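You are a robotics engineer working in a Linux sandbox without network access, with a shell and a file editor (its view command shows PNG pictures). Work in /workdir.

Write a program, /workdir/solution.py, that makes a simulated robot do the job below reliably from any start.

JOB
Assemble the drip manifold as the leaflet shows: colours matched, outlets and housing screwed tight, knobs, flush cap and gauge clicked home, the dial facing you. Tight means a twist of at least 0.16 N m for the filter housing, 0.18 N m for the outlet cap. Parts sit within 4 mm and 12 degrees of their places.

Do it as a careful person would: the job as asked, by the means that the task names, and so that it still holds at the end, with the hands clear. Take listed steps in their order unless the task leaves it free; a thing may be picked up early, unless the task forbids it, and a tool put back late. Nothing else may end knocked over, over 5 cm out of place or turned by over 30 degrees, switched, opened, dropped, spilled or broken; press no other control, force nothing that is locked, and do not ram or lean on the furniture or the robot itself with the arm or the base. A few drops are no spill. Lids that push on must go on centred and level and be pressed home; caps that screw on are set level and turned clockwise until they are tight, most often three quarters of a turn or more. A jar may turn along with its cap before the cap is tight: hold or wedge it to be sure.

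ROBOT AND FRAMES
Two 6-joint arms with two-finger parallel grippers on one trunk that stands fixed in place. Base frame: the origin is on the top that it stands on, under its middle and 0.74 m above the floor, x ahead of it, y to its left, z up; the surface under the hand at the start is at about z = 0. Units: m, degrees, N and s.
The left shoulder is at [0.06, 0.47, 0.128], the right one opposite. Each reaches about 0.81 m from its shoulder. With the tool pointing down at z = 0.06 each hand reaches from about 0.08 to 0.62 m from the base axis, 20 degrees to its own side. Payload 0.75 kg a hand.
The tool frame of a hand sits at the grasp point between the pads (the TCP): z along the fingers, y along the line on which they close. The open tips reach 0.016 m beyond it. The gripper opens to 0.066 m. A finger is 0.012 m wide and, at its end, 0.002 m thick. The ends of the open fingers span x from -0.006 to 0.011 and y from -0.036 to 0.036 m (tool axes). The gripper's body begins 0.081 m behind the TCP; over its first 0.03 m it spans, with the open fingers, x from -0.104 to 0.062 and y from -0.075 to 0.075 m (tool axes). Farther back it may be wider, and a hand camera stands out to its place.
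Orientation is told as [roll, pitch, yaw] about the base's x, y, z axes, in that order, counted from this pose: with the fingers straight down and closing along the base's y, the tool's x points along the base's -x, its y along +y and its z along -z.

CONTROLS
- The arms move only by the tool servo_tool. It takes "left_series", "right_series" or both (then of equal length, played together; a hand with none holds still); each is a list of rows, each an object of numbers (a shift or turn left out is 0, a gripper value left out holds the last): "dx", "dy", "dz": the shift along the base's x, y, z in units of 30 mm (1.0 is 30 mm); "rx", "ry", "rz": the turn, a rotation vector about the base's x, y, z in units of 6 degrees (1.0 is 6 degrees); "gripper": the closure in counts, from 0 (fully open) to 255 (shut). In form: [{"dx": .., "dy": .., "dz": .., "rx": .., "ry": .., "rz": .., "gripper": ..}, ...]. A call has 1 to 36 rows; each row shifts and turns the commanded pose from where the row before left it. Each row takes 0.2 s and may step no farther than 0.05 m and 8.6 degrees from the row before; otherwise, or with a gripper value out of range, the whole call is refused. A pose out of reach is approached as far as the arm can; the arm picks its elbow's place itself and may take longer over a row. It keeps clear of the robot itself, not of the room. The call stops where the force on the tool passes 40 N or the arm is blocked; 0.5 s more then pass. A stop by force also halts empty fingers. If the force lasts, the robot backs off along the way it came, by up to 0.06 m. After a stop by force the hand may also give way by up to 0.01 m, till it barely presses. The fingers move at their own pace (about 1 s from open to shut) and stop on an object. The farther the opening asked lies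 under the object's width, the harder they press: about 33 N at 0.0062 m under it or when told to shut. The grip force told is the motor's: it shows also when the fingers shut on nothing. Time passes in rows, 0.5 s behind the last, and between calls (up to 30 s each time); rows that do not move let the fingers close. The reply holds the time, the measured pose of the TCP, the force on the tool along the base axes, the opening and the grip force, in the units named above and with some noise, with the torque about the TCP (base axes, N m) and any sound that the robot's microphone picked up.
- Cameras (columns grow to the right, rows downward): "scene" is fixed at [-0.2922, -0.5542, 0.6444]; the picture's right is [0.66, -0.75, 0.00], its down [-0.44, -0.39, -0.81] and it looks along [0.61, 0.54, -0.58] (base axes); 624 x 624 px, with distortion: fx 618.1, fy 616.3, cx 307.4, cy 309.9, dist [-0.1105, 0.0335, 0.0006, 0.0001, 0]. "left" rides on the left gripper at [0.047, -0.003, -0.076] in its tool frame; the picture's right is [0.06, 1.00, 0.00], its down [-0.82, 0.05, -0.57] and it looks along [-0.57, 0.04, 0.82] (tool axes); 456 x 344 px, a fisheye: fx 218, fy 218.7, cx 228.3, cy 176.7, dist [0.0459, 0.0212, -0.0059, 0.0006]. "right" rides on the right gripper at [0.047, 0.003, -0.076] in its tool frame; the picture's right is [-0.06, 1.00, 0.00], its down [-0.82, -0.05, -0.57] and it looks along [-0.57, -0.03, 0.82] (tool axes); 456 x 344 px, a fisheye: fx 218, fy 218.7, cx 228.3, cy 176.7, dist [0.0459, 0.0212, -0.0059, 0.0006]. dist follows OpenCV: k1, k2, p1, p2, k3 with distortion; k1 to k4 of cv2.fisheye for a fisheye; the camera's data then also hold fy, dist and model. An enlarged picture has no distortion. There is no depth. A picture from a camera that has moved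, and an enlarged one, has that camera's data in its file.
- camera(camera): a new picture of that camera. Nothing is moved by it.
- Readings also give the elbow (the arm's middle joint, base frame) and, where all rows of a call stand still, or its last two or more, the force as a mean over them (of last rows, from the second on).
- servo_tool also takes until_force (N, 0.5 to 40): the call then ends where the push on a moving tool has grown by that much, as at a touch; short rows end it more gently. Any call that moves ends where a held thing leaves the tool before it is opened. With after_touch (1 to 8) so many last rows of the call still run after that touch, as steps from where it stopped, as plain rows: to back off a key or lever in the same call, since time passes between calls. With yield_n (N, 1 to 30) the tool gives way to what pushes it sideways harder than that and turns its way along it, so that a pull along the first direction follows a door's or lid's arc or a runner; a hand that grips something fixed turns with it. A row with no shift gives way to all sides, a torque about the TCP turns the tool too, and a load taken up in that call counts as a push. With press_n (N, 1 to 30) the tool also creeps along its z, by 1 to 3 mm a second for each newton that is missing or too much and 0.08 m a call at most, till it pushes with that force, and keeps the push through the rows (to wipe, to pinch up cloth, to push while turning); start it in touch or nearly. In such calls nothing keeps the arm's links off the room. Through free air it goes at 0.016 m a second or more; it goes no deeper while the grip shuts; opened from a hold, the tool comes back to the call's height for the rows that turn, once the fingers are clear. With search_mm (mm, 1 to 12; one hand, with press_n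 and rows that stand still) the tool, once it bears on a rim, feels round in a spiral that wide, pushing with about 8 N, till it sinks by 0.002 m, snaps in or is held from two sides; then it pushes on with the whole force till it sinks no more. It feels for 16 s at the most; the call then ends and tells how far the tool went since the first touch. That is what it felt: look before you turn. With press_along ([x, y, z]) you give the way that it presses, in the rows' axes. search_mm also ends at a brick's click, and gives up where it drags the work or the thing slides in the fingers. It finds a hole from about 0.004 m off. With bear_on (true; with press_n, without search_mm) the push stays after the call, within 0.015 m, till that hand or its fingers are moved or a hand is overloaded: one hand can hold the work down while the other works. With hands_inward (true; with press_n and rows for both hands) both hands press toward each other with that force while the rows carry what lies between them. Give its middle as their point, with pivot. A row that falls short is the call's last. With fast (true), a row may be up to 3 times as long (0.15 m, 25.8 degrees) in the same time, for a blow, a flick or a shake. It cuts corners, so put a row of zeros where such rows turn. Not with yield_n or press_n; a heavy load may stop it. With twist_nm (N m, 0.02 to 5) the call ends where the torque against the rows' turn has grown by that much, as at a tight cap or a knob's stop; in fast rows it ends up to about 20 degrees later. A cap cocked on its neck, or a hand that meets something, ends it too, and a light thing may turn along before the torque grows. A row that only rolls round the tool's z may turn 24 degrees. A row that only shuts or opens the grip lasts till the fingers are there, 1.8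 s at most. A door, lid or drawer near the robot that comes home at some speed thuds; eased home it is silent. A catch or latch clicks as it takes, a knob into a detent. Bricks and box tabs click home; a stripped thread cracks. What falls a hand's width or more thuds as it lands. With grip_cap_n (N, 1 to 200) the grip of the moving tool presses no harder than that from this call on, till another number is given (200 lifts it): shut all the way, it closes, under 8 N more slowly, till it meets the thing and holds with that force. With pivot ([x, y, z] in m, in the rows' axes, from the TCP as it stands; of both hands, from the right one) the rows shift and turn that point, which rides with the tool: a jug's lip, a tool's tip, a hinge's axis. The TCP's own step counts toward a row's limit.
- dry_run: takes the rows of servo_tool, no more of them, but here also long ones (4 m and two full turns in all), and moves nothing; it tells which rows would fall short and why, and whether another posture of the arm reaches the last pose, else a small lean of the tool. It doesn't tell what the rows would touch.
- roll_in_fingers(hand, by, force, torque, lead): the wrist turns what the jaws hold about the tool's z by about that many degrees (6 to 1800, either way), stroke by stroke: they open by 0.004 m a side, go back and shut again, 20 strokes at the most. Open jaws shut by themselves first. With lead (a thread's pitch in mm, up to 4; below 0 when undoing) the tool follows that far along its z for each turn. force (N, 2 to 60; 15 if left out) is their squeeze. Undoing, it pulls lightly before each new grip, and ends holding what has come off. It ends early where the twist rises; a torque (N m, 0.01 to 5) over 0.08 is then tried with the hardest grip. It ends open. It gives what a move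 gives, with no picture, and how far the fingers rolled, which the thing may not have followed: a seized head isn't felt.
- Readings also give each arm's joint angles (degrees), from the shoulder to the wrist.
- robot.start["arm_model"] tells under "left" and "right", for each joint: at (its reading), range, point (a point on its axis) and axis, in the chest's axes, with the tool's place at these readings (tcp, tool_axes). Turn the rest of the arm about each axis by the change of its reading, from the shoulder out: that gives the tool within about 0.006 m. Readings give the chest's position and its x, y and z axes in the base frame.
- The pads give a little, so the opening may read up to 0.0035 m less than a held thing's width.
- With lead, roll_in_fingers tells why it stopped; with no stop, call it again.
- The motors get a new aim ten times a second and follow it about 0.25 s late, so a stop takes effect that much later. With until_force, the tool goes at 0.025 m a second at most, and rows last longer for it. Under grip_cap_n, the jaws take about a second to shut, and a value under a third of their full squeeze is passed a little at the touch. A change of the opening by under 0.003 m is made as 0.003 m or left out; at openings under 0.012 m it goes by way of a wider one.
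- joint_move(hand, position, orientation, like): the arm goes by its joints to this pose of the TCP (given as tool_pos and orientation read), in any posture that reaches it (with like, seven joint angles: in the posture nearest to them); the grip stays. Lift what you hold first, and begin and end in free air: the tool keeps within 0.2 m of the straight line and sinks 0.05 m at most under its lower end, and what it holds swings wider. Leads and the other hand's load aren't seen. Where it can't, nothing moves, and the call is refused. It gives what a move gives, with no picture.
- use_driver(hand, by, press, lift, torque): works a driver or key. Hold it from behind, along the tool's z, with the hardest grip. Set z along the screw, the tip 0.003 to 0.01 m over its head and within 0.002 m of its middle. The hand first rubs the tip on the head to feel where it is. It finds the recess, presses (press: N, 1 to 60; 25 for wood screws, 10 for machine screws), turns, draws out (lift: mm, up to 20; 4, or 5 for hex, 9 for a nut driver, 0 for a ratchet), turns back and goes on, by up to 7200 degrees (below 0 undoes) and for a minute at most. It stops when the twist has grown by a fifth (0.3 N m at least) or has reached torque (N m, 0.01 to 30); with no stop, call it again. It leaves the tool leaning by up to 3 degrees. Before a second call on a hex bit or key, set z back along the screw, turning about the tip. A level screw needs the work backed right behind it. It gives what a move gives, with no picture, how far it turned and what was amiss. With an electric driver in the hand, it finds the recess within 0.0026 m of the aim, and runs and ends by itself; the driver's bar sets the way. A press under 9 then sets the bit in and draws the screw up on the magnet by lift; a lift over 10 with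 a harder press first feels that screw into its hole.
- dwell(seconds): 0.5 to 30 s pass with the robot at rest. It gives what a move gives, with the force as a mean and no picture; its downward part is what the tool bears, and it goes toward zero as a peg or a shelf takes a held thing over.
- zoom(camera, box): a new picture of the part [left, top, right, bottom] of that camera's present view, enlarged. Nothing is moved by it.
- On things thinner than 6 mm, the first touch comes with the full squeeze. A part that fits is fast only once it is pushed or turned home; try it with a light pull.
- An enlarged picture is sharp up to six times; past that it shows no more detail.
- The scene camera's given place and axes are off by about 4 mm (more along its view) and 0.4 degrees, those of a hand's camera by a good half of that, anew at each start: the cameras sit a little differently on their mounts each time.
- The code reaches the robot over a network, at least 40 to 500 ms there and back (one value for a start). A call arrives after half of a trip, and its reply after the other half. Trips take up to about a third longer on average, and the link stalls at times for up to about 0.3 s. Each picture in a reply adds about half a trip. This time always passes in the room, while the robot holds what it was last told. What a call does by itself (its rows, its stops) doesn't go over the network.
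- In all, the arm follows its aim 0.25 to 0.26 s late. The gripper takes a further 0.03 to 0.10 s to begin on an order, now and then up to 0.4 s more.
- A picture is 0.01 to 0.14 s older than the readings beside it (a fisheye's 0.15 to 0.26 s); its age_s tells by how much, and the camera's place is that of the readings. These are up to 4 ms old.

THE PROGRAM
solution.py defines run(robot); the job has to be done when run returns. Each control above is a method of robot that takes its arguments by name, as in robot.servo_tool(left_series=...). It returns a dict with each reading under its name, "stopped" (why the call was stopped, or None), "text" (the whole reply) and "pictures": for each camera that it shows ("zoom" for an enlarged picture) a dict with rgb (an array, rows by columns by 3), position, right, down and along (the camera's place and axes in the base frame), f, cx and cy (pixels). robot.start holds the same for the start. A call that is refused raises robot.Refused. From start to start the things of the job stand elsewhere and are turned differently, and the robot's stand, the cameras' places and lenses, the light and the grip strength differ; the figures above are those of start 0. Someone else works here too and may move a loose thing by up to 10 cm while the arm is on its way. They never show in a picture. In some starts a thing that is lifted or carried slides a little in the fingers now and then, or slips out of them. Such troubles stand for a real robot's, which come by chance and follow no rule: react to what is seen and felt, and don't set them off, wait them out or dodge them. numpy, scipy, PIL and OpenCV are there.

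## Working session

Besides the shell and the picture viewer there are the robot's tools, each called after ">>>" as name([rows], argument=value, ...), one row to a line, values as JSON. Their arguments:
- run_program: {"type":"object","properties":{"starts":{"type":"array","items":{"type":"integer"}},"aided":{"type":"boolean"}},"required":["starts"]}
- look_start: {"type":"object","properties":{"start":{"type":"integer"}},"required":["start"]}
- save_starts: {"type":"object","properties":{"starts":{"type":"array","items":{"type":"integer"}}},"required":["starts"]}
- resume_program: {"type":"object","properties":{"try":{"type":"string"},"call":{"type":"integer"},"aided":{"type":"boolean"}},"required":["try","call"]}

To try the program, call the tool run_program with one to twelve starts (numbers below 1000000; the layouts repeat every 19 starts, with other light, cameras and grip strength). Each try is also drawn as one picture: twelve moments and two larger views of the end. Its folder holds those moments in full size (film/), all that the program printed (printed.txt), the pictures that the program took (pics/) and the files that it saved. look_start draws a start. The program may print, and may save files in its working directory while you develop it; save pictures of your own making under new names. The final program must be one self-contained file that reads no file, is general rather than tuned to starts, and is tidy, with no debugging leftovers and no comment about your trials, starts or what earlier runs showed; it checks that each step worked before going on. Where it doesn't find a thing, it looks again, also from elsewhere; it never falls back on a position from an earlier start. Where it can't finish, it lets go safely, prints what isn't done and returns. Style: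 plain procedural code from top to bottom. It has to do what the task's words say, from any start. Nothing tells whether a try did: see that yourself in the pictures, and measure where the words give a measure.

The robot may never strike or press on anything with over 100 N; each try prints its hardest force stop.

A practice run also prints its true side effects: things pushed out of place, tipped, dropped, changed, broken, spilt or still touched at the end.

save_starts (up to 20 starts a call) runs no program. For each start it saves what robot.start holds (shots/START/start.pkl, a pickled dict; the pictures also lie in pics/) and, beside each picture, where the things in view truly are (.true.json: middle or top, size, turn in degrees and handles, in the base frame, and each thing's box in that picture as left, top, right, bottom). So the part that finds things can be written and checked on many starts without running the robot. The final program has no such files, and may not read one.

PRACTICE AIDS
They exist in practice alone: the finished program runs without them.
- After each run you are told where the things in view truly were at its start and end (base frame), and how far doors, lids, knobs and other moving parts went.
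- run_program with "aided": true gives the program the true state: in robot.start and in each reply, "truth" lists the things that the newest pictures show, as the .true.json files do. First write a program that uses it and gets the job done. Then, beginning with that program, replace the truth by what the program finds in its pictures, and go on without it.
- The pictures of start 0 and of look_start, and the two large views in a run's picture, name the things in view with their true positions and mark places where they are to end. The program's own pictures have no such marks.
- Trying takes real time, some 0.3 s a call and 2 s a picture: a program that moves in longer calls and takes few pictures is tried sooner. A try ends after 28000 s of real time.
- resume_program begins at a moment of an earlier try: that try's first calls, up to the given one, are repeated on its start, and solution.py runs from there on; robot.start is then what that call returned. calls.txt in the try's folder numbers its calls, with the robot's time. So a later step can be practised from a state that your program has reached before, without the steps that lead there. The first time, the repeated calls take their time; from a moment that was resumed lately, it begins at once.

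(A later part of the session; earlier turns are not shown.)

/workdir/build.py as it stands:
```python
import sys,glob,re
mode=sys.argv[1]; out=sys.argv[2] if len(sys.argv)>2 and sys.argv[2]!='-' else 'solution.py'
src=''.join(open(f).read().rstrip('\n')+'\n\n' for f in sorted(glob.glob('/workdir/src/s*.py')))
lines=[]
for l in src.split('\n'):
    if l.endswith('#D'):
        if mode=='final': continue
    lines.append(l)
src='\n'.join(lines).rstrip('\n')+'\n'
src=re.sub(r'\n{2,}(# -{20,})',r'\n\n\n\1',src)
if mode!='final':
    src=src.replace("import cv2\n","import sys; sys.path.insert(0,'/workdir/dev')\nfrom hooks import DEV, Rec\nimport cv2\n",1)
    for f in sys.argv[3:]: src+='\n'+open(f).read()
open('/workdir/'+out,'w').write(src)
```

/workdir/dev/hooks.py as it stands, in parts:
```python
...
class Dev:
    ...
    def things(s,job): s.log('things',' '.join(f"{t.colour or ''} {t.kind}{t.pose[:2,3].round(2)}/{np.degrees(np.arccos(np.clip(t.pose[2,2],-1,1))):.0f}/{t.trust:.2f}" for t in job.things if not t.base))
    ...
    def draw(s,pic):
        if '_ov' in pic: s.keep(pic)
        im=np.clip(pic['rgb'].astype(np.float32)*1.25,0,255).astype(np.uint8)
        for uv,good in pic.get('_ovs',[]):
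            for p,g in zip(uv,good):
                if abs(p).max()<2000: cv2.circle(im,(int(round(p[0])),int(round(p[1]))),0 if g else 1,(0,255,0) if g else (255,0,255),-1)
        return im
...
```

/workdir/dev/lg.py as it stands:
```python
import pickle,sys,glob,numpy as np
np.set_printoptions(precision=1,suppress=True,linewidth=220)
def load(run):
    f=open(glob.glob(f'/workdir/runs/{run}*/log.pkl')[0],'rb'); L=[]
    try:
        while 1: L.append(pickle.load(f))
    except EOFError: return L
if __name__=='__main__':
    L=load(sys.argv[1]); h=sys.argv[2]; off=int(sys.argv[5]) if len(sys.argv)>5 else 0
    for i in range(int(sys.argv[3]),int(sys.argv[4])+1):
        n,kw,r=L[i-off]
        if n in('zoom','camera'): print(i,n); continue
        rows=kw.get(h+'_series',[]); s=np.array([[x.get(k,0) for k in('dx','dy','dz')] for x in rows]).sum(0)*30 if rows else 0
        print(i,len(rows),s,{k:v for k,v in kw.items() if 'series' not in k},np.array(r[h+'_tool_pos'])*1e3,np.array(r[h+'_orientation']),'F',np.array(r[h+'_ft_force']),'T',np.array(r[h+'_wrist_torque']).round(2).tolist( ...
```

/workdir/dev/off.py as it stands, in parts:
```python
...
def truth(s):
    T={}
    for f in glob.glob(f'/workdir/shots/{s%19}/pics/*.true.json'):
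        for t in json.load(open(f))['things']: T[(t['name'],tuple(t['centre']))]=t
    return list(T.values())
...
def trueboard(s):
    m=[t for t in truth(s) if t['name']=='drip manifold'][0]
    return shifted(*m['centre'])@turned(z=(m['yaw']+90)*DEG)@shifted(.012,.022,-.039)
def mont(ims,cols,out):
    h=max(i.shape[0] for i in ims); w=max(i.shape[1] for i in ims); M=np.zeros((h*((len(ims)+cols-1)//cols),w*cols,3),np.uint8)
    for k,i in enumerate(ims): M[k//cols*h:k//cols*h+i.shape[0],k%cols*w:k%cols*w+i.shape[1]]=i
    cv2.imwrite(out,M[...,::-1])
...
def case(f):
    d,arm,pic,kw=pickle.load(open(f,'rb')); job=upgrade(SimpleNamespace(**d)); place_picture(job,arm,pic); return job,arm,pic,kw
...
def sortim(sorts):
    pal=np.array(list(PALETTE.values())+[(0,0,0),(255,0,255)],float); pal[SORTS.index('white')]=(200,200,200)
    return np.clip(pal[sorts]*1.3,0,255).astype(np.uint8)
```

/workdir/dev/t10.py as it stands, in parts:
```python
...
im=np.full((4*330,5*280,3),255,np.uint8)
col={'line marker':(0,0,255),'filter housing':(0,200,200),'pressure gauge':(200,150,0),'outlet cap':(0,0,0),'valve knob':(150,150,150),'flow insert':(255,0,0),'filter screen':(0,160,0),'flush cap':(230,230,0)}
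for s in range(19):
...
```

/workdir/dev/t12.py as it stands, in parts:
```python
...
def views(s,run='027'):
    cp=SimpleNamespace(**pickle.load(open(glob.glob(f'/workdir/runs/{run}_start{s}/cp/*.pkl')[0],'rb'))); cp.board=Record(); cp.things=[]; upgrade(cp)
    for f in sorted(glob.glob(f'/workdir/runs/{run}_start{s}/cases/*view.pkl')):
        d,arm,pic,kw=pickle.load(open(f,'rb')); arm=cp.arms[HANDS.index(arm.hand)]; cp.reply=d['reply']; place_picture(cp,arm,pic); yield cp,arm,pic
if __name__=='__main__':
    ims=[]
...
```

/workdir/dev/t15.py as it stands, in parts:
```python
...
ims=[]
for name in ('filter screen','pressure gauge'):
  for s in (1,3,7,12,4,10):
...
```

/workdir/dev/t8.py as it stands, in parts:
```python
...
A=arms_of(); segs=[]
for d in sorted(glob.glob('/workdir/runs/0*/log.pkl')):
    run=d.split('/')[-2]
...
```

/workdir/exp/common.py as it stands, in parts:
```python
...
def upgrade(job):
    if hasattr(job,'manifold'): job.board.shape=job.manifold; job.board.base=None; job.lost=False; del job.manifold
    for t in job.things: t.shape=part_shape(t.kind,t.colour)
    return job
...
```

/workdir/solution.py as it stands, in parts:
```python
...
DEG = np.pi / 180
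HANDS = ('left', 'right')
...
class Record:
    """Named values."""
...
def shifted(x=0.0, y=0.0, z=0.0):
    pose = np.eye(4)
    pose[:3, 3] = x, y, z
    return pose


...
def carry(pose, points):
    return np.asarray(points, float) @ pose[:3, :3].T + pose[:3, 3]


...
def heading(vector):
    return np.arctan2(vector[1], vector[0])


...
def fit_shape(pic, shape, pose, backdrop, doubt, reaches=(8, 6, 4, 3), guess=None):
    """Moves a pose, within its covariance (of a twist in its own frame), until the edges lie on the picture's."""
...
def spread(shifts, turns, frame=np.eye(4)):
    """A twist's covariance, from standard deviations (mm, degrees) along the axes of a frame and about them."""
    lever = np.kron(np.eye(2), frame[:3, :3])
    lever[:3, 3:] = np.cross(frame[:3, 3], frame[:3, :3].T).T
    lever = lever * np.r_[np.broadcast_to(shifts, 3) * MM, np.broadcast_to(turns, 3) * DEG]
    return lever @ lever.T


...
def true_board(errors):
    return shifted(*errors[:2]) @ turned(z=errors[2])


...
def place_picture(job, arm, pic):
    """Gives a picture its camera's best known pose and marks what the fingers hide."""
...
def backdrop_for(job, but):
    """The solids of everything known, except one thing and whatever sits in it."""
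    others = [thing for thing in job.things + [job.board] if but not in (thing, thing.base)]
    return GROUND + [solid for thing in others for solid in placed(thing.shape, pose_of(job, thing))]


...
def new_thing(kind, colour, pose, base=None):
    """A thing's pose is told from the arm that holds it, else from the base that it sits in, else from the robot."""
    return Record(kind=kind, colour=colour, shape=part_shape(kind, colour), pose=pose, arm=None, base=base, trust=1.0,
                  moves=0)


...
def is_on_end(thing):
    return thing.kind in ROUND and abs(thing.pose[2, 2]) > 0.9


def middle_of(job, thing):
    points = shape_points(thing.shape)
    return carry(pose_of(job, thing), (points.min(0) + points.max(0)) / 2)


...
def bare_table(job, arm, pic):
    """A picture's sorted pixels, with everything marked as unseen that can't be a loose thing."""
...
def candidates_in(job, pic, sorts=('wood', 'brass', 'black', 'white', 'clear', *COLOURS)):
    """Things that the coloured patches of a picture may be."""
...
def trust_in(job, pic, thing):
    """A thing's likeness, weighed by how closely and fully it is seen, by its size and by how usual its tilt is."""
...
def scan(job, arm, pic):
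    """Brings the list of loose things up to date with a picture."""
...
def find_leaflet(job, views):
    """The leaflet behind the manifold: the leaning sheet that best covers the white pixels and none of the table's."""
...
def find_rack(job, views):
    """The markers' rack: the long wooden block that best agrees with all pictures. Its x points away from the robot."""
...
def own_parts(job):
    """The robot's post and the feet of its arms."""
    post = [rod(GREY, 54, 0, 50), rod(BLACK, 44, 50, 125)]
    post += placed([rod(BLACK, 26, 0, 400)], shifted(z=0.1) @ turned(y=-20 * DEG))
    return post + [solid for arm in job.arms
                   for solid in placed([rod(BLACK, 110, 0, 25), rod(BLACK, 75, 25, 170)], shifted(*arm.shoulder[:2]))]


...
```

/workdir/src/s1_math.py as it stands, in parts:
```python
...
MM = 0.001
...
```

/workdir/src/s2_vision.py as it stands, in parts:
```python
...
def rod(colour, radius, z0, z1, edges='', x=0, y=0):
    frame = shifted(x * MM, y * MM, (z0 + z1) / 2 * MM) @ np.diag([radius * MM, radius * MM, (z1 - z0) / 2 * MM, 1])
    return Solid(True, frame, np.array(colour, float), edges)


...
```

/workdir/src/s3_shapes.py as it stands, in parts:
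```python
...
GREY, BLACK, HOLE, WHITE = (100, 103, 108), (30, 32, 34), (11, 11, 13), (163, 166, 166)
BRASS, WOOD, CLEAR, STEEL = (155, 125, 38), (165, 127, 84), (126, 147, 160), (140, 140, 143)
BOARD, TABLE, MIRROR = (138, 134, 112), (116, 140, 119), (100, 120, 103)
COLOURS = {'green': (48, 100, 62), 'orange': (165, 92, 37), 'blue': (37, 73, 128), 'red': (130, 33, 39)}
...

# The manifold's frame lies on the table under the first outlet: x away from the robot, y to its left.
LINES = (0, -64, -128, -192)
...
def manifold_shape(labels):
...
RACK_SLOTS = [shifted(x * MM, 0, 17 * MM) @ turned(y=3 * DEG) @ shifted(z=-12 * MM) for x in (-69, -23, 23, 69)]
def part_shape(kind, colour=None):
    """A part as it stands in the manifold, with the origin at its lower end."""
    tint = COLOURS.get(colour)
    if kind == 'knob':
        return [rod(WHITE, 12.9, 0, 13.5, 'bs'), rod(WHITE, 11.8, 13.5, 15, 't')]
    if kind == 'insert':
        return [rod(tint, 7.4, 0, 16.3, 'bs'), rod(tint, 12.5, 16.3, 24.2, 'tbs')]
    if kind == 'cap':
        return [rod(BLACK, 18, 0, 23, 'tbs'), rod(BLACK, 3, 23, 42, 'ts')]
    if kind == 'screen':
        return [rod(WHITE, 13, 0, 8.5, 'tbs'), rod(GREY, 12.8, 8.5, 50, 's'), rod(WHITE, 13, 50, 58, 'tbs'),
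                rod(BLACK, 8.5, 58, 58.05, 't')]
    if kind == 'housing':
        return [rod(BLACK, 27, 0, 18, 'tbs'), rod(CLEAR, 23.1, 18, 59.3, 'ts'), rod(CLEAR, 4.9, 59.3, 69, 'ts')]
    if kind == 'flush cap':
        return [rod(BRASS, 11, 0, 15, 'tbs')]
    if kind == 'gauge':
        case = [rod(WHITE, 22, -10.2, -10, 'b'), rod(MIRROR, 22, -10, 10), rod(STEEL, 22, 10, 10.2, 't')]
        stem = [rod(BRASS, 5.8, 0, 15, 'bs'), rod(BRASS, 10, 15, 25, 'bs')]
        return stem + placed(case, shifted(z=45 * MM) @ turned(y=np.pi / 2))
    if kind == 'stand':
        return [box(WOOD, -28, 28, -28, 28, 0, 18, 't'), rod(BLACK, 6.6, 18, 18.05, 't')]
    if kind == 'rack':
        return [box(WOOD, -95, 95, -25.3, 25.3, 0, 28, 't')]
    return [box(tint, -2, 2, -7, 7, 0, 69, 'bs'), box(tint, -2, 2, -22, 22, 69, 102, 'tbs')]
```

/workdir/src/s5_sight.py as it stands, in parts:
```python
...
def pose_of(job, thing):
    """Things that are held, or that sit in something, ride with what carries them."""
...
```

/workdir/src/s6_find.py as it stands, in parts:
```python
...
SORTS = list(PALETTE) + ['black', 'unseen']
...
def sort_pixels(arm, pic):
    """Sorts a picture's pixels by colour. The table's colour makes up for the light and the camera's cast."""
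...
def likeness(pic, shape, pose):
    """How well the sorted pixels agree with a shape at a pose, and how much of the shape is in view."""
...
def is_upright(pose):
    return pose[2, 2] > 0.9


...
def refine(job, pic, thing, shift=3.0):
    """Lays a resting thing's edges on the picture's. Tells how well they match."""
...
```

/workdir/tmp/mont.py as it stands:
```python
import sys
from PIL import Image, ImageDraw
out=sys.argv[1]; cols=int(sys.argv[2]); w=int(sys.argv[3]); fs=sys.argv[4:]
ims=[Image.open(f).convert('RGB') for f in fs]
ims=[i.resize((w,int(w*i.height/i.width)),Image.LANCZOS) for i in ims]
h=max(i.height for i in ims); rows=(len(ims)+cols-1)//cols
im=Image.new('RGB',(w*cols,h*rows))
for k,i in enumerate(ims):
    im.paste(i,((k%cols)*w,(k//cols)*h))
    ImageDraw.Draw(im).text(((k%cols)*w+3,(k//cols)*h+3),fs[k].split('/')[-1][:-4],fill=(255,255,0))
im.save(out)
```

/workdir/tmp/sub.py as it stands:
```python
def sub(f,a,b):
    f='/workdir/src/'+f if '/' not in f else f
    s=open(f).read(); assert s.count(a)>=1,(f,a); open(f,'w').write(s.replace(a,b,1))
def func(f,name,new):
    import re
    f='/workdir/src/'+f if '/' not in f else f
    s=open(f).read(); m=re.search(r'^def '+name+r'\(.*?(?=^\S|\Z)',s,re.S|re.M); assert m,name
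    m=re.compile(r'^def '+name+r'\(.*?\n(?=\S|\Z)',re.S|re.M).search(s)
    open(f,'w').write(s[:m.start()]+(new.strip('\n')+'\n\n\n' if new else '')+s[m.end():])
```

```bash
cd /workdir; ls runs/033_start22/ov | grep -E '^08[2-5]' | tr '\n' ' '; python tmp/mont.py tmp/a.png 3 600 runs/033_start22/ov/0835* runs/033_start22/ov/0837* runs/033_start22/ov/0842* runs/033_start31/ov/0870* runs/033_start31/ov/0872* runs/033_start31/ov/0877*; python dev/lg.py 033_start22 right 830 837
```

```text
0820_look_marker.jpg 0823_hand_marker.jpg 0825_base.jpg 0827_hand_marker.jpg 0835_check_marker.jpg 0837_check_marker.jpg 0841_hover_marker.jpg 0842_look_marker.jpg 0844_look_marker.jpg 0850_check_marker.jpg 0853_hover_marker.jpg 0854_look_marker.jpg 0856_look_marker.jpg 0859_hand_marker.jpg 830 4 [  0.2   0.2 -11.8] {} [ 462.1 -101.1  127.2] [ 4.3 -8.1 87.6] F [-9.7 -9.7 -1.4] T [0.08, -0.07, 0.02] 0.0029  
831 3 [ 0.  0. -6.] {} [ 462.7 -100.9  123.1] [ 4.4 -7.9 87.5] F [2.3 1.7 4.3] T [-0.03, 0.12, 0.01] 0.0029  
832 3 [-0.  -0.  -5.2] {} [ 462.5 -100.6  118.4] [ 4.8 -7.6 87.4] F [ 0.3 -0.9  3.6] T [-0.04, -0.08, -0.01] 0.0029  
833 1 [ 2.6 -0.4 10.4] {} [ 463.1 -100.8  119.4] [ 4.9 -7.6 87.3] F [-15.8 -13.3  -7.4] T [0.25, -0.37, -0.09] 0.0029  
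834 1 [0 0 0] {'grip_cap_n': 200} [ 462.9 -100.8  119.7] [ 5.  -7.6 87.3] F [-5.3 -4.2 -1.3] T [0.12, -0.25, -0.04] 0.0149  
835 zoom
836 4 [-1.1 -1.2 58.1] {} [ 462.8 -102.2  180.1] [ 4.8 -7.5 88.4] F [-20.9 -17.7 -10.5] T [0.27, -0.15, -0.04] 0.0149  
837 zoom
```

View /workdir/tmp/a.png

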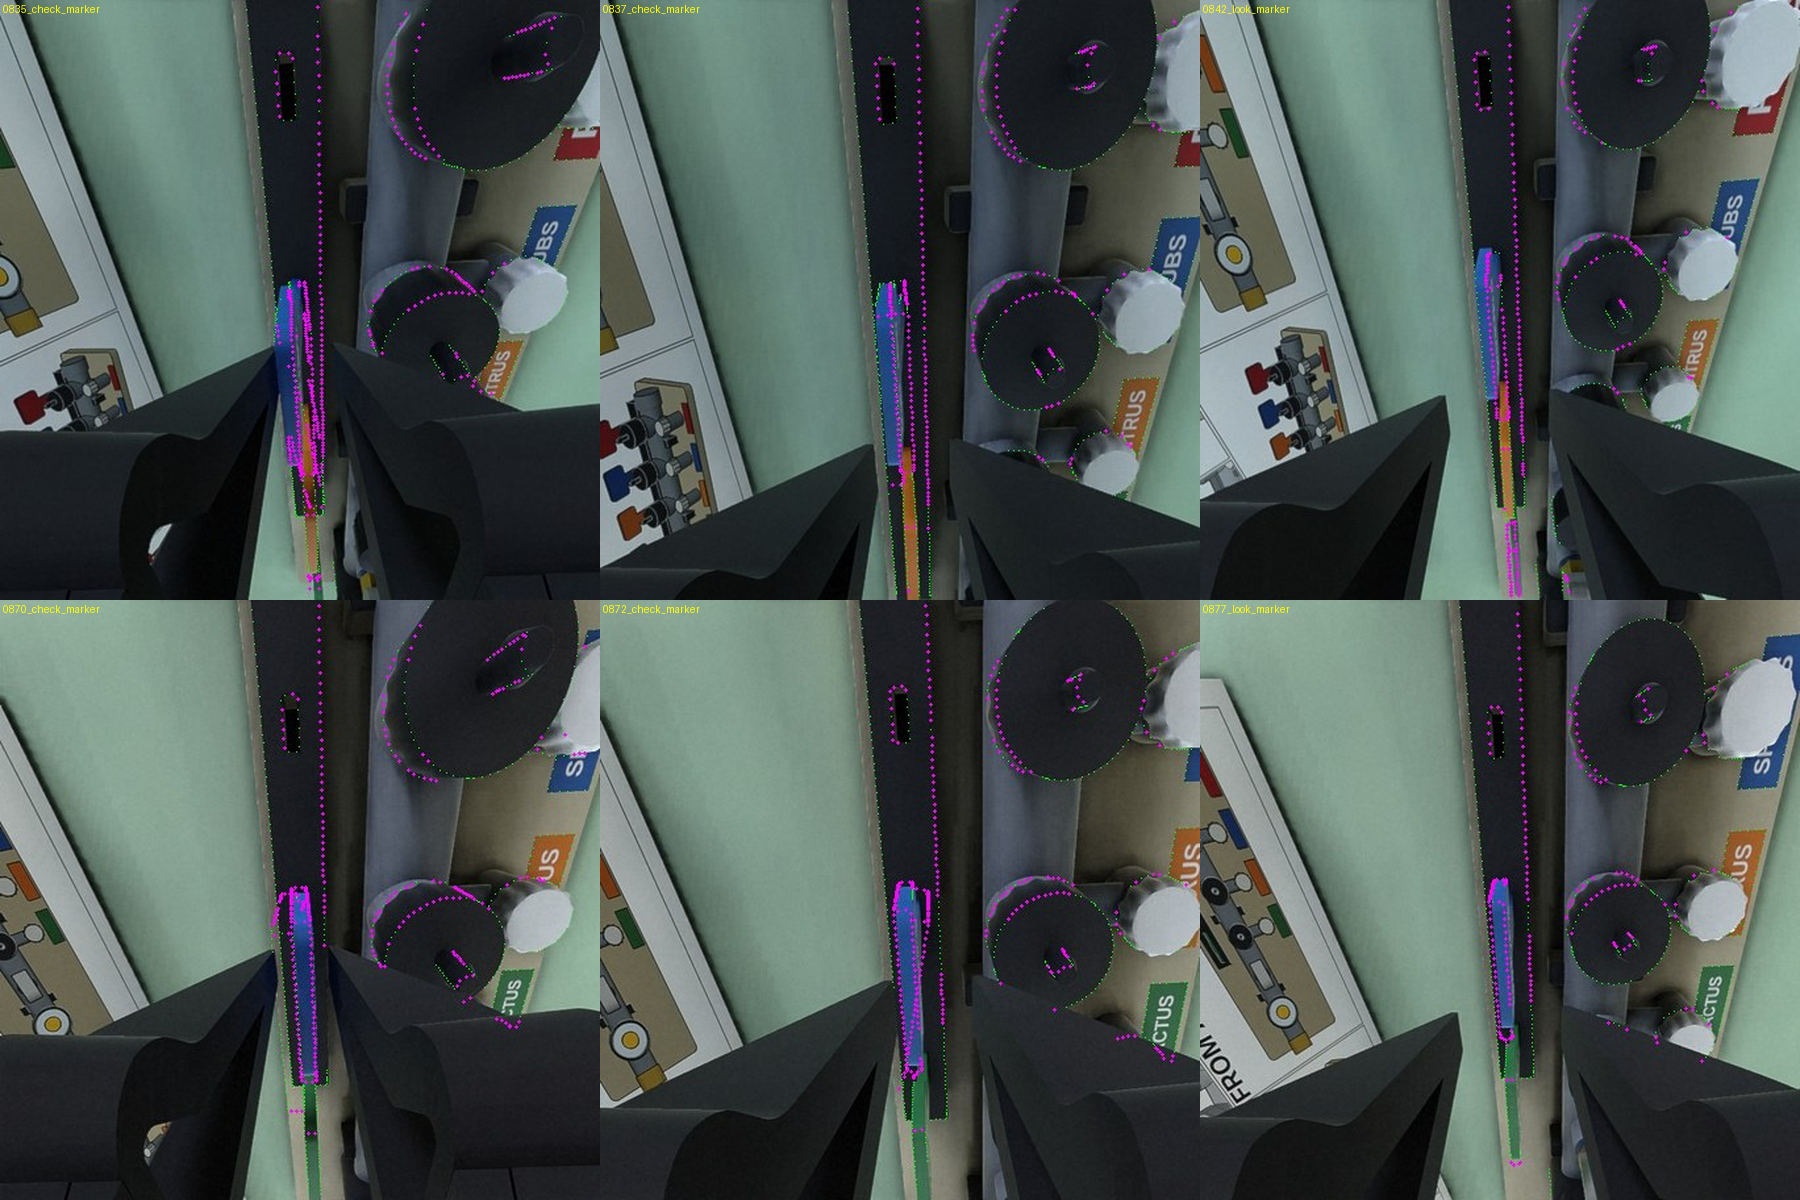

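```bash
cd /workdir/dev; cat > t26.py <<'EOF'
from off import *
import random
V={'now':[rod(WHITE,12.9,0,13.5,'bs'),rod(WHITE,11.8,13.5,15,'t')],
'old':[rod(WHITE,12.4,0,14,'tbs'),rod(WHITE,11.7,14,15,'t')],
'one':[rod(WHITE,12.6,0,14.6,'tbs')],
'one2':[rod(WHITE,12.3,0,15,'tbs')],
'one3':[rod(WHITE,12.0,0,15,'tbs')],
'dark':[rod((120,124,124),12.7,0,14.4,'bs'),rod((190,193,193),12.2,14.4,14.8,'t')],
'dark2':[rod((120,124,124),12.3,0,14.7,'bs'),rod((190,193,193),12.3,14.7,15,'t')],
'dark3':[rod((120,124,124),12.0,0,14.7,'bs'),rod((190,193,193),12.0,14.7,15,'t')]}
fs=sorted(glob.glob('/workdir/runs/033_*/cases/*_look_knob.pkl')); random.seed(1); random.shuffle(fs); fs=fs[:60]
R={k:[] for k in V}; ims=[]; L=[]
for n,f in enumerate(fs):
    job,arm,pic,kw=case(f); t=job.things[kw['i']]; p0=t.pose.copy()
    if t.base: continue
    for k,sh in V.items():
        t.shape=sh; t.pose=p0.copy(); pic.pop('_ovs',0); m=refine(job,pic,t); R[k].append(np.r_[m,t.pose[:3,3]/MM])
        if n<4 and k in('now','one2','dark2'): ims.append(DEV.draw(pic))
    sort_pixels(arm,pic); L.append(likeness(pic,t.shape,t.pose)[0])
for k in V:
    r=np.array(R[k]); print(k,np.percentile(r[:,0],[0,5,25,50,75]),'z',r[:,3].mean().round(2),r[:,3].std().round(2),'dxy vs dark2',np.percentile(norm(r[:,1:3]-np.array(R['dark2'])[:,1:3],axis=1),[50,90]))
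print(np.sort(L))
mont(ims,3,'/workdir/tmp/a.png')
EOF
python t26.py
```

```text
now [0.14 0.17 0.19 0.26 0.43] z 0.09 0.52 dxy vs dark2 [0.98 1.69]
old [0.25 0.27 0.35 0.39 0.43] z 0.29 1.05 dxy vs dark2 [1.4  3.04]
one [0.32 0.33 0.37 0.42 0.47] z 0.86 1.26 dxy vs dark2 [1.1  1.67]
one2 [0.23 0.26 0.34 0.41 0.48] z 0.73 1.33 dxy vs dark2 [0.74 1.54]
one3 [0.25 0.3  0.37 0.42 0.45] z 0.55 1.22 dxy vs dark2 [0.44 1.46]
dark [0.24 0.26 0.37 0.44 0.49] z 0.07 0.5 dxy vs dark2 [0.74 3.46]
dark2 [0.27 0.42 0.44 0.48 0.52] z -0.15 0.97 dxy vs dark2 [0. 0.]
dark3 [0.26 0.44 0.48 0.51 0.55] z 0.27 0.74 dxy vs dark2 [0.39 0.94]
[0.43 0.85 0.86 0.88 0.89 0.89 0.89 0.89 0.89 0.89 0.9  0.9  0.9  0.9  0.9  0.91 0.91 0.91 0.91 0.91 0.91 0.92 0.92 0.92 0.92 0.92 0.93 0.93 0.93 0.93 0.93 0.93 0.93 0.93 0.93 0.93 0.93 0.93 0.93 0.93 0.93 0.94 0.94
 0.94 0.94 0.94 0.94 0.94 0.95 0.95]
```

View /workdir/tmp/a.png

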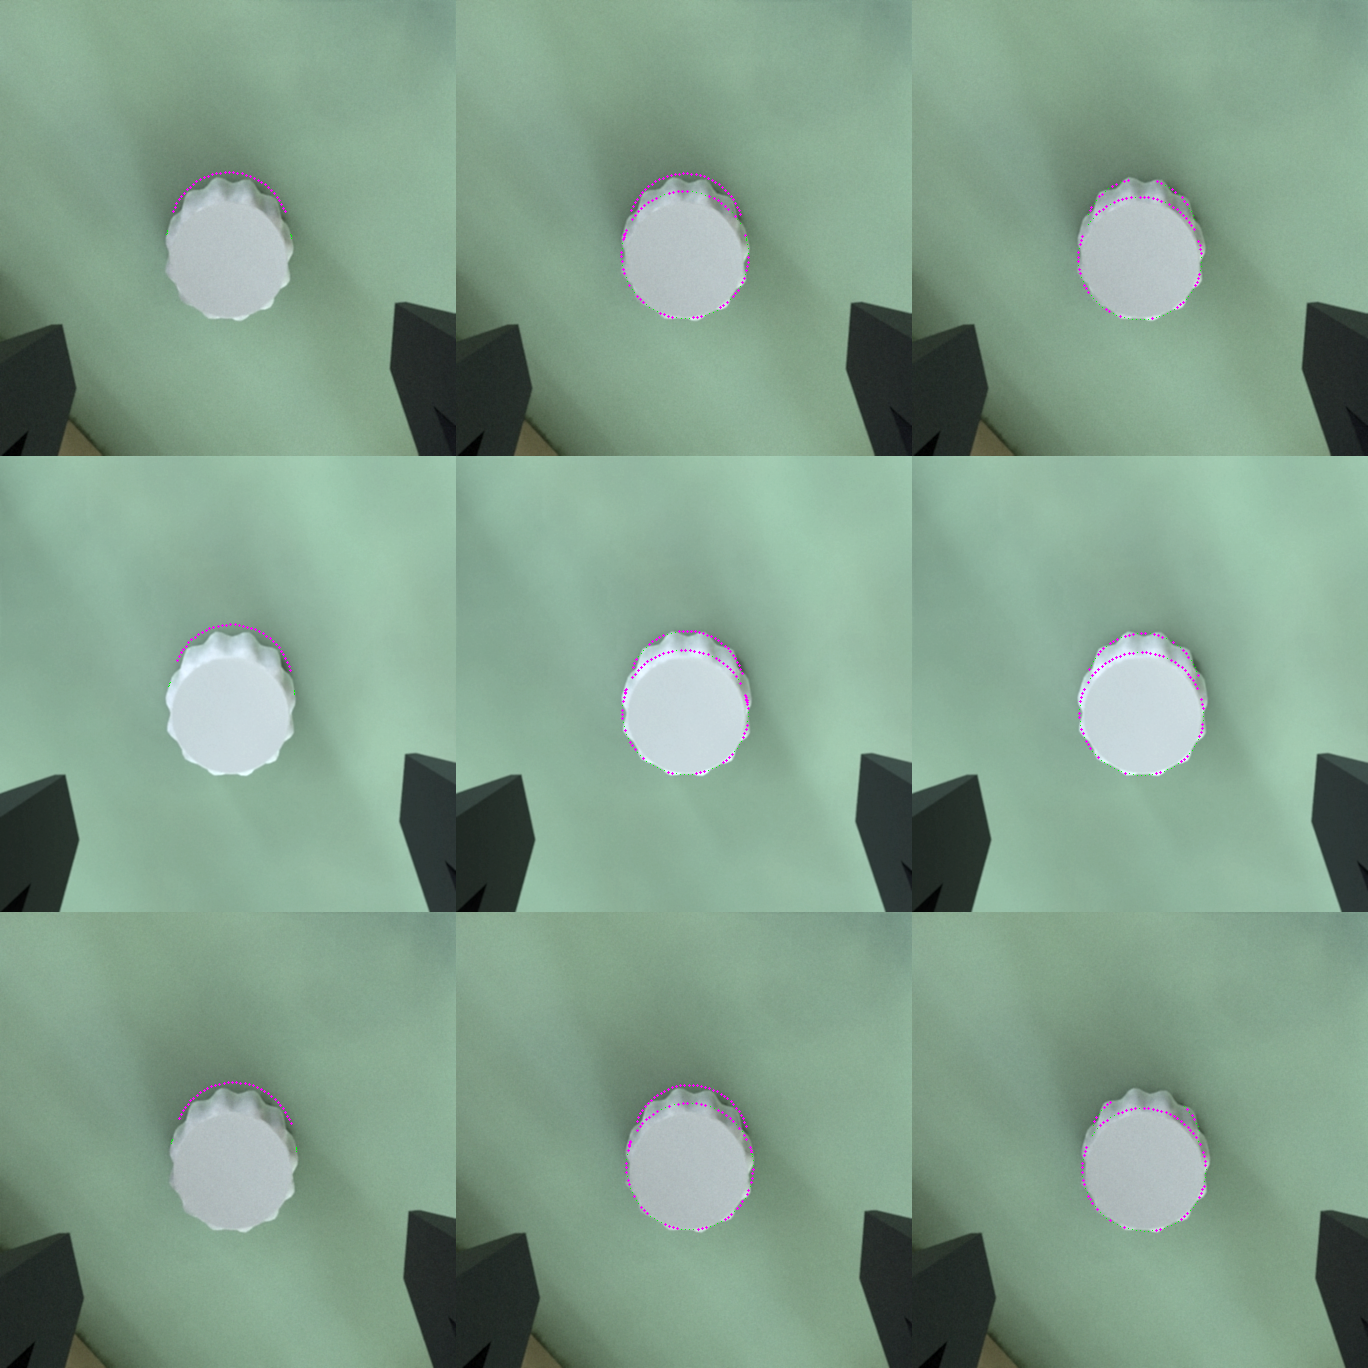

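```bash
cd /workdir/dev; cat > t27.py <<'EOF'
from off import *
import random, collections, solution
K=[rod((120,124,124),12.1,0,14.7,'bs'),rod((190,193,193),12.1,14.7,15,'t')]
R=collections.defaultdict(list)
for d in sorted(glob.glob('/workdir/runs/03[23]_*')):
    fs=sorted(glob.glob(d+'/cases/*.pkl')); 
    for a,f in zip(fs,fs[1:]):
        if '_look_' not in f: continue
        job,arm,pic,kw=case(f); t=job.things[kw['i']]
        if t.base is job.board: continue
        if t.kind=='knob': t.shape=K
        if t.base: t.pose=min(RACK_SLOTS,key=lambda x:abs(x[0,3]-t.pose[0,3]))
        m=refine(job,pic,t.base or t); sort_pixels(arm,pic); l=likeness(pic,t.shape,pose_of(job,t))
        R[t.kind,bool(is_upright(t.pose)),'_hover_' in a].append((m,*l,f[14:25]+f.split('/')[-1][:4]))
for k in sorted(R):
    r=np.array([x[:3] for x in R[k]]); print(k,len(r),'match',np.percentile(r[:,0],[0,10,50]),'like',np.percentile(r[:,1],[0,10,50]),'seen',np.percentile(r[:,2],[0,10,50]))
    print('     ',[(x[3],round(x[0],2),round(x[1],2)) for x in R[k] if x[0]<.33 or x[1]<.6][:12])
EOF
time python t27.py | sed 's/np.float64//g'
```

```text
('cap', True, False) 101 match [0.54 0.6  0.65] like [0.75 0.86 0.93] seen [1. 1. 1.]
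      []
('cap', True, True) 64 match [0.06 0.57 0.65] like [0.   0.89 0.93] seen [1. 1. 1.]
      [('033_start270310', (0.08), (0.0)), ('033_start270315', (0.07), (0.17)), ('033_start270320', (0.06), (0.17))]
('flush cap', True, False) 10 match [0.63 0.65 0.71] like [0.91 0.91 0.92] seen [1. 1. 1.]
      []
('flush cap', True, True) 7 match [0.58 0.63 0.71] like [0.91 0.91 0.92] seen [1. 1. 1.]
      []
('gauge', False, False) 17 match [0.73 0.81 0.94] like [0.82 0.86 0.92] seen [1. 1. 1.]
      []
('gauge', False, True) 17 match [0.   0.   0.92] like [0.   0.2  0.96] seen [0.  0.6 1. ]
      [('033_start290748', 0.0, 0.0), ('033_start290753', 0.0, 0.0), ('033_start310709', (0.0), (0.34))]
('housing', False, False) 15 match [0.72 0.74 0.83] like [0.92 0.92 0.95] seen [1. 1. 1.]
      []
('housing', False, True) 10 match [0.81 0.83 0.89] like [0.93 0.94 0.96] seen [1. 1. 1.]
      []
('housing', True, False) 9 match [0.63 0.68 0.75] like [0.88 0.88 0.9 ] seen [0.98 0.99 1.  ]
      []
('housing', True, True) 9 match [0.02 0.54 0.77] like [0.03 0.7  0.89] seen [1. 1. 1.]
      [('032_start0/0580', (0.02), (0.03))]
('insert', True, False) 74 match [0.63 0.67 0.75] like [0.77 0.82 0.94] seen [1. 1. 1.]
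      []
('insert', True, True) 57 match [0.56 0.67 0.73] like [0.9  0.93 0.95] seen [1. 1. 1.]
      []
('knob', True, False) 88 match [0.1  0.46 0.55] like [0.   0.85 0.91] seen [1. 1. 1.]
      [('032_start4/0118', (0.2), (0.69)), ('033_start250050', (0.4), (0.5)), ('033_start250052', (0.57), (0.42)), ('033_start300170', (0.1), (0.0)), ('033_start310132', (0.27), (0.9))]
('knob', True, True) 128 match [0.33 0.42 0.48] like [0.69 0.9  0.93] seen [1. 1. 1.]
      [('033_start250048', (0.33), (0.69))]
('marker', False, False) 26 match [0.76 0.78 0.8 ] like [0.3  0.35 0.4 ] seen [0.76 0.9  1.  ]
      [('032_start0/0793', (0.76), (0.4)), ('032_start0/0795', (0.79), (0.38)), ('032_start0/0797', (0.8), (0.41)), ('032_start0/0806', (0.8), (0.38)), ('032_start0/0808', (0.8), (0.38)), ('032_start0/0810', (0.79), (0.4)), ('032_start0/0819', (0.79), (0.39)), ('032_start0/0821', (0.8), (0.38)), ('032_start0/0823', (0.79), (0.4)), ('032_start0/0832', (0.79), (0.41)), ('032_start0/0834', (0.78), (0.39)), ('032_start0/0836', (0.8), (0.38))]
('marker', False, True) 12 match [0.68 0.69 0.72] like [0.85 0.86 0.88] seen [1. 1. 1.]
      []
('marker', True, False) 34 match [0.3  0.33 0.52] like [0.   0.07 0.64] seen [0.53 1.   1.  ]
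      [('032_start0/0735', (0.56), (0.16)), ('032_start4/0720', (0.4), (0.0)), ('032_start4/0951', (0.48), (0.48)), ('033_start310796', (0.53), (0.59)), ('033_start310831', (0.37), (0.07)), ('033_start310833', (0.4), (0.06)), ('033_start310906', (0.35), (0.07)), ('033_start310908', (0.32), (0.09)), ('033_start310916', (0.36), (0.07)), ('033_start310918', (0.36), (0.08)), ('033_start310920', (0.35), (0.08)), ('033_start310928', (0.33), (0.08))]
('marker', True, True) 23 match [0.33 0.36 0.62] like [0.01 0.08 0.66] seen [0.98 1.   1.  ]
      [('032_start0/0733', (0.54), (0.17)), ('032_start4/0718', (0.34), (0.01)), ('032_start4/0894', (0.4), (0.33)), ('032_start4/0949', (0.41), (0.33)), ('033_start310794', (0.54), (0.53)), ('033_start310829', (0.42), (0.17)), ('033_start310904', (0.33), (0.09)), ('033_start310914', (0.4), (0.05)), ('033_start310926', (0.36), (0.07)), ('033_start310986', (0.37), (0.09)), ('033_start320819', (0.79), (0.54))]
('screen', True, False) 12 match [0.81 0.82 0.85] like [0.87 0.88 0.91] seen [1. 1. 1.]
      []
('screen', True, True) 10 match [0.79 0.82 0.83] like [0.89 0.91 0.92] seen [1. 1. 1.]
      []
real	1m36.041s
user	1m30.103s
sys	0m5.218s
```

```bash
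cd /workdir; python - <<'EOF'
import sys; sys.path.insert(0,'/workdir/tmp')
from sub import *
sub('s3_shapes.py',"return [rod(WHITE, 12.9, 0, 13.5, 'bs'), rod(WHITE, 11.8, 13.5, 15, 't')]","return [rod(DULL, 12.1, 0, 14.7, 'bs'), rod(BRIGHT, 12.1, 14.7, 15, 't')]")
sub('s3_shapes.py',"BOARD, TABLE, MIRROR = (138, 134, 112), (116, 140, 119), (100, 120, 103)","BOARD, TABLE, MIRROR, DULL, BRIGHT = (138, 134, 112), (116, 140, 119), (100, 120, 103), (120, 124, 124), (190, 193, 193)")
EOF
python build.py dev solution.py exp/common.py; cd dev; cat > t14.py <<'EOF'
from off import *
import collections
N={'filter screen':'screen','flow insert':'insert','filter housing':'housing','pressure gauge':'gauge','outlet cap':'cap','valve knob':'knob','flush cap':'flush cap'}
def views(d):
    d='/workdir/runs/'+d; cps=sorted(glob.glob(d+'/cp/*.pkl'),key=lambda f:int(f.split('/')[-1][:-4]))
    cp=SimpleNamespace(**pickle.load(open(cps[0],'rb'))); 
    if hasattr(cp,'manifold'): cp.board=Record()
    cp.old=cp.things; cp.things=[]; upgrade(cp); cp.board.shape=manifold_shape(cp.labels); n=int(cps[0].split('/')[-1][:-4]); V=[]
    for f in sorted(glob.glob(d+'/cases/*view.pkl')):
        if int(f.split('/')[-1][:4])>n or len(V)>=24: break
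        j,arm,pic,kw=pickle.load(open(f,'rb')); arm=cp.arms[HANDS.index(arm.hand)]; cp.reply=j['reply']; place_picture(cp,arm,pic); V.append((arm,pic))
    return cp,V
def report(s,job):
    tr=[t for t in truth(s) if t['name'] in N]; T=trueboard(s)@inv(true_board(job.errors)); out=[]; E=[]; used=[]
    things=[x for x in job.things if not x.base]
    for t in tr:
        L=[(norm(carry(T,middle_of(job,x))[:2]-t['centre'][:2]),k) for k,x in enumerate(things)]; d,k=min(L); x=things[k]
        if d>.014 or x.kind!=N[t['name']] or abs(np.arccos(np.clip(x.pose[2,2],-1,1))/DEG-t.get('tilt',0))>15: out.append(f"BAD {N[t['name']]} {t['centre'][:2]} nearest {x.kind} d={d*1e3:.0f} tilt {np.arccos(x.pose[2,2])/DEG:.0f} {x.trust:.2f}")
        else: E.append(d*1e3); used.append(k)
    lo=min(things[k].trust for k in used)
    C=collections.Counter(x.kind for x in things); want=dict(knob=4,insert=4,cap=4,screen=1,housing=1,gauge=1,stand=1,rack=1,marker=0); want['flush cap']=1
    for k in want:
        if C[k]!=want[k]: out.append(f'COUNT {k} {C[k]}: '+' '.join(f'{x.colour or ""}{x.pose[:2,3].round(2)}/{np.arccos(np.clip(x.pose[2,2],-1,1))/DEG:.0f}/{x.trust:.2f}' for j,x in enumerate(things) if x.kind==k and j not in used))
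    print('err %.1f %.1f'%(np.mean(E),max(E)),'min trust %.2f'%lo,'|',' ; '.join(out),flush=True)
def setup(d):
    s=int(d.split('start')[1]); job,V=views(d); job.fixtures=own_parts(job)+find_leaflet(job,V)
    rack=find_rack(job,V); T=trueboard(s)@inv(true_board(job.errors)); M=np.array([t['centre'] for t in truth(s) if t['name']=='line marker'])
    job.things=[rack]+[new_thing('marker',c,x,rack) for x,c in zip(RACK_SLOTS,('blue','green','red','orange'))]
    print(d,len(V),'rack',(((T@rack.pose)[:2,3]-M.mean(0)[:2])/MM).round(),len(M),round(heading((T@rack.pose)[:,0])/DEG-90-[t['yaw'] for t in truth(s) if t['name']=='line marker'][0]),round(rack.trust,2),end=' ')
    return s,job,V
ALL=sorted(d.split('/')[-1] for d in glob.glob('/workdir/runs/0*') if int(d.split('/')[-1][:3]) in (27,32) or int(d.split('/')[-1][:3])>=33)
if __name__=='__main__':
  A=sys.argv[1:]
  if A[0] in '01': A=ALL[int(A[0])::2]
  for d in A:
    s,job,V=setup(d); t1=time.time()
    for arm,pic in V: scan(job,arm,pic)
    print('t %.0f'%(time.time()-t1),end=' '); report(s,job)
EOF
export OMP_NUM_THREADS=1 OPENBLAS_NUM_THREADS=1; time (python t14.py 0 > /tmp/o0 2>&1 & python t14.py 1 > /tmp/o1 2>&1; wait); cat /tmp/o0 /tmp/o1 | sort
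```

```text
027_start0 18 rack [-1. -2.] 4 -1 1.79 t 6 err 2.2 4.8 min trust 0.83 | 
027_start1 18 rack [-6.  3.] 4 -3 1.69 t 6 err 3.1 5.2 min trust 0.77 | 
027_start10 18 rack [-3. -0.] 4 -1 1.8 t 6 err 1.5 2.6 min trust 0.85 | 
027_start12 18 rack [ 2. -1.] 4 0 1.8 t 7 err 2.9 4.8 min trust 0.86 | 
027_start2 18 rack [-4.  2.] 4 0 1.73 t 7 err 1.5 2.7 min trust 0.75 | COUNT cap 5: [ 0.26 -0.25]/0/0.95 [ 0.43 -0.27]/0/0.97 [0.56 0.33]/0/0.45
027_start3 18 rack [-3.  0.] 4 -1 1.82 t 8 err 2.1 3.3 min trust 0.87 | 
027_start4 18 rack [-3.  2.] 4 0 1.73 t 6 err 1.1 2.1 min trust 0.87 | 
027_start5 18 rack [-3. -0.] 4 1 1.74 t 6 err 1.9 5.8 min trust 0.83 | 
027_start7 18 rack [-1. -0.] 4 1 1.72 t 8 err 2.2 5.2 min trust 0.72 | COUNT knob 5: [0.27 0.01]/0/0.92 [ 0.21 -0.02]/0/0.94 [ 0.2  -0.33]/0/0.94 [0.44 0.35]/0/0.62
027_start8 18 rack [-5. -1.] 4 -2 1.8 t 7 err 2.9 4.3 min trust 0.85 | COUNT cap 5: [ 0.22 -0.14]/0/0.97 [ 0.22 -0.08]/0/1.03 [ 0.37 -0.19]/0/0.63
032_start0 18 rack [-1. -1.] 4 -1 1.79 t 7 err 2.3 4.7 min trust 0.83 | 
032_start1 18 rack [-2.  1.] 4 -1 1.7 t 6 err 2.9 5.4 min trust 0.80 | 
032_start2 18 rack [-7.  3.] 4 -2 1.71 t 6 err 1.6 3.1 min trust 0.76 | COUNT cap 5: [ 0.26 -0.25]/0/0.94 [ 0.43 -0.27]/0/1.01 [0.55 0.33]/0/0.46
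032_start4 18 rack [ 1. -1.] 4 0 1.74 t 6 err 1.1 1.6 min trust 0.89 | 
033_start22 18 rack [0. 0.] 4 1 1.82 t 6 err 1.9 3.1 min trust 0.88 | 
033_start24 18 rack [-2. -0.] 4 1 1.75 t 6 err 1.4 3.5 min trust 0.88 | 
033_start25 18 rack [-1.  0.] 4 0 1.75 t 6 err 1.6 4.1 min trust 0.84 | BAD screen [0.39, 0.42] nearest knob d=3 tilt 0 0.79 ; COUNT knob 6: [ 0.26 -0.23]/0/0.86 [ 0.2  -0.29]/0/0.85 [0.4  0.42]/0/0.79 [ 0.12 -0.13]/0/0.87 [0.4  0.54]/0/0.47 ; COUNT cap 3: [ 0.21 -0.06]/0/0.96 ; COUNT screen 0: 
033_start26 18 rack [-2. -0.] 4 1 1.71 t 7 err 1.9 3.6 min trust 0.80 | COUNT knob 6: [0.27 0.01]/0/0.91 [ 0.2  -0.33]/0/0.86 [ 0.22 -0.02]/0/0.93 [0.46 0.31]/0/0.45 [0.45 0.35]/0/0.66
033_start27 18 rack [-4.  0.] 4 -2 1.77 t 6 err 3.0 4.5 min trust 0.81 | COUNT cap 5: [ 0.22 -0.14]/0/0.99 [ 0.22 -0.08]/0/1.02 [ 0.37 -0.2 ]/90/0.57
033_start28 24 rack [ 1. -1.] 4 0 1.76 t 8 err 1.7 3.1 min trust 0.89 | COUNT knob 5: [ 0.51 -0.39]/0/0.94 [ 0.47 -0.27]/0/0.91 [ 0.43 -0.46]/0/0.93 [0.27 0.06]/0/0.60
033_start29 24 rack [0. 0.] 4 1 1.81 t 7 err 1.4 3.3 min trust 0.86 | BAD flush cap [0.312, 0.275] nearest flush cap d=1 tilt 90 0.71
033_start30 24 rack [-2.  1.] 4 -3 1.78 t 8 err 1.4 2.3 min trust 0.82 | 
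033_start31 18 rack [ 3. -1.] 4 0 1.79 t 7 err 2.8 3.9 min trust 0.82 | 
033_start32 24 rack [0. 1.] 4 1 1.75 t 7 err 1.5 2.8 min trust 0.87 | COUNT cap 5: [ 0.27 -0.01]/0/1.03 [ 0.28 -0.23]/0/0.95 [0.19 0.41]/0/0.44
real	1m57.201s
user	3m46.295s
sys	0m0.862s
```

```bash
cd /workdir/dev; cat > t28.py <<'EOF'
from t14 import *
import solution
def kindtruth(s,job,x):
    T=trueboard(s)@inv(true_board(job.errors)); m=carry(T,middle_of(job,x))
    tr=[t for t in truth(s) if t['name'] in N]; t=min(tr,key=lambda t:norm(m[:2]-t['centre'][:2])); d=norm(m[:2]-t['centre'][:2])
    return d<.012 and x.kind==N[t['name']] and abs(np.arccos(np.clip(x.pose[2,2],-1,1))/DEG-t.get('tilt',0))<15, N[t['name']], d
if __name__=='__main__':
  out=[]
  for d in ALL[int(sys.argv[1])::2]:
    s,job,V=setup(d); print()
    for n,(arm,pic) in enumerate(V[:18]):
        pb=bare_table(job,arm,pic); back=backdrop_for(job,Record())
        for x in candidates_in(job,pb):
            tr=trust_in(job,pb,x)
            if tr<.4 or x.kind in('stand','rack'): continue
            ok,near,dist=kindtruth(s,job,x); l,seen=likeness(pb,x.shape,x.pose)
            level=inv(x.pose)@shifted(*middle_of(job,x)); doubt=spread((1.5,1.5,1),(.5,.5,.01 if is_on_end(x) else 4),level)
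            fit=fit_shape(pb,x.shape,x.pose,back,doubt,(4,3))
            out.append((d,n,x.kind,round(np.arccos(np.clip(x.pose[2,2],-1,1))/DEG),ok,near,dist,l,seen,tr,fit.match,fit.count,middle_of(job,x),norm(middle_of(job,x)-pic['pose'][:3,3])))
  pickle.dump(out,open(f'/tmp/c{sys.argv[1]}.pkl','wb'))
EOF
export OMP_NUM_THREADS=1 OPENBLAS_NUM_THREADS=1; time (python t28.py 0 > /tmp/o0 2>&1 & python t28.py 1 > /tmp/o1 2>&1; wait); tail -2 /tmp/o0; cat > t29.py <<'EOF'
import pickle, numpy as np, collections
np.set_printoptions(precision=2,suppress=True,linewidth=220)
O=pickle.load(open('/tmp/c0.pkl','rb'))+pickle.load(open('/tmp/c1.pkl','rb'))
G=collections.defaultdict(list)
for o in O: G[o[2],o[3],bool(o[4])].append(o)
for k in sorted(G):
    a=np.array([o[7:12] for o in G[k]]); q=[5,25,50] if k[2] else [50,90,100]
    print(k,len(a),'trust',np.percentile(a[:,2],q),'match',np.percentile(a[:,3],q),'count',np.percentile(a[:,4],q))
for o in O:
    if o[0]=='033_start25' and np.linalg.norm(o[12][:2]-(.39,.42))<.05: print(o[1:6],np.array(o[6:12]),round(o[13],2))
EOF
python t29.py
```

```text
033_start29 24 rack [0. 0.] 4 1 1.81 
033_start31 18 rack [ 3. -1.] 4 0 1.79 
('cap', 0, False) 374 trust [0.95 1.03 1.08] match [0.83 0.95 1.  ] count [31. 39. 47.]
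('cap', 0, True) 258 trust [0.73 0.91 0.97] match [0.74 0.83 0.91] count [18. 27. 32.]
('cap', 90, False) 671 trust [0.78 0.83 0.88] match [0.53 0.73 0.92] count [18. 26. 33.]
('flush cap', 0, False) 90 trust [0.62 0.71 0.85] match [0.55 0.7  0.86] count [11.5 15.  18. ]
('flush cap', 0, True) 122 trust [0.49 0.72 0.78] match [0.63 0.75 0.84] count [10. 15. 17.]
('flush cap', 90, False) 214 trust [0.68 0.78 0.81] match [0.73 0.99 1.  ] count [13.5 17.  22. ]
('gauge', 90, False) 318 trust [0.64 0.72 0.96] match [0.11 0.41 1.  ] count [ 3.  9. 21.]
('gauge', 90, True) 207 trust [0.64 0.93 1.01] match [0.59 0.85 0.94] count [11. 27. 34.]
('housing', 0, False) 84 trust [0.55 0.66 0.72] match [0.13 0.29 0.39] count [ 7.  17.4 30. ]
('housing', 96, False) 5 trust [0.53 0.58 0.59] match [0.5  0.51 0.51] count [16. 25. 25.]
('housing', 96, True) 119 trust [0.71 0.83 0.97] match [0.57 0.81 0.9 ] count [15. 28. 51.]
('insert', 0, True) 548 trust [0.62 0.82 0.89] match [0.79 0.87 0.9 ] count [14. 20. 23.]
('insert', 75, False) 548 trust [0.7  0.76 0.82] match [0.68 0.85 1.  ] count [18. 22. 28.]
('insert', 180, False) 527 trust [0.73 0.86 0.91] match [0.6 1.  1. ] count [18. 23. 34.]
('knob', 0, False) 591 trust [0.81 0.94 0.99] match [0.89 1.   1.  ] count [14. 19. 26.]
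('knob', 0, True) 152 trust [0.73 0.86 0.9 ] match [0.78 0.89 0.95] count [10.  14.  16.5]
('knob', 90, False) 804 trust [0.67 0.78 0.84] match [0.62 0.81 0.94] count [ 9. 13. 24.]
('marker', 90, False) 22 trust [0.5  0.58 0.64] match [0.24 0.53 0.56] count [11. 23. 26.]
('screen', 0, False) 100 trust [0.56 0.62 0.68] match [0.24 0.48 0.68] count [ 9. 16. 20.]
('screen', 0, True) 141 trust [0.63 0.78 0.88] match [0.77 0.89 0.93] count [20. 35. 43.]
('screen', 90, False) 319 trust [0.54 0.63 0.84] match [0.27 0.73 0.88] count [12. 24. 32.]
(0, 'screen', 0, np.True_, 'screen') [ 0.01  0.77  0.76  0.63  0.94 16.  ] 0.49
(0, 'screen', 90, np.False_, 'screen') [ 0.02  0.77  0.93  0.57  0.78 18.  ] 0.51
(0, 'gauge', 90, np.False_, 'screen') [0.05 0.59 0.79 0.46 0.   0.  ] 0.54
(5, 'knob', 90, False, 'screen') [0.   0.81 0.87 0.64 0.46 6.  ] 0.29
(5, 'knob', 0, False, 'screen') [ 0.    0.86  0.81  0.79  0.67 10.  ] 0.29
(10, 'screen', 0, np.True_, 'screen') [ 0.    0.57  0.98  0.43  0.9  27.  ] 0.62
real	2m56.260s
user	5m47.946s
sys	0m0.810s
```

```bash
cd /workdir/dev; cat > t30.py <<'EOF'
from t14 import *
s,job,V=setup('033_start25'); ims=[]
for n in (4,5,6):
    arm,pic=V[n]; pb=bare_table(job,arm,pic); so=pb['sorts'].copy(); so[pb['hidden']]=SORTS.index('unseen'); ims+= [DEV.draw(pic),sortim(so)]
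for f in sorted(glob.glob('/workdir/runs/033_start25/cases/004[5-9]_*.pkl')):
    j,arm,pic,kw=case(f); print(f); ims+=[DEV.draw(pic),sortim(sort_pixels(arm,pic))]
mont(ims,4,'/workdir/tmp/a.png')
EOF
python t30.py
```

```text
033_start25 18 rack [-1.  0.] 4 0 1.75 /workdir/runs/033_start25/cases/0047_hover_knob.pkl
/workdir/runs/033_start25/cases/0048_look_knob.pkl
```

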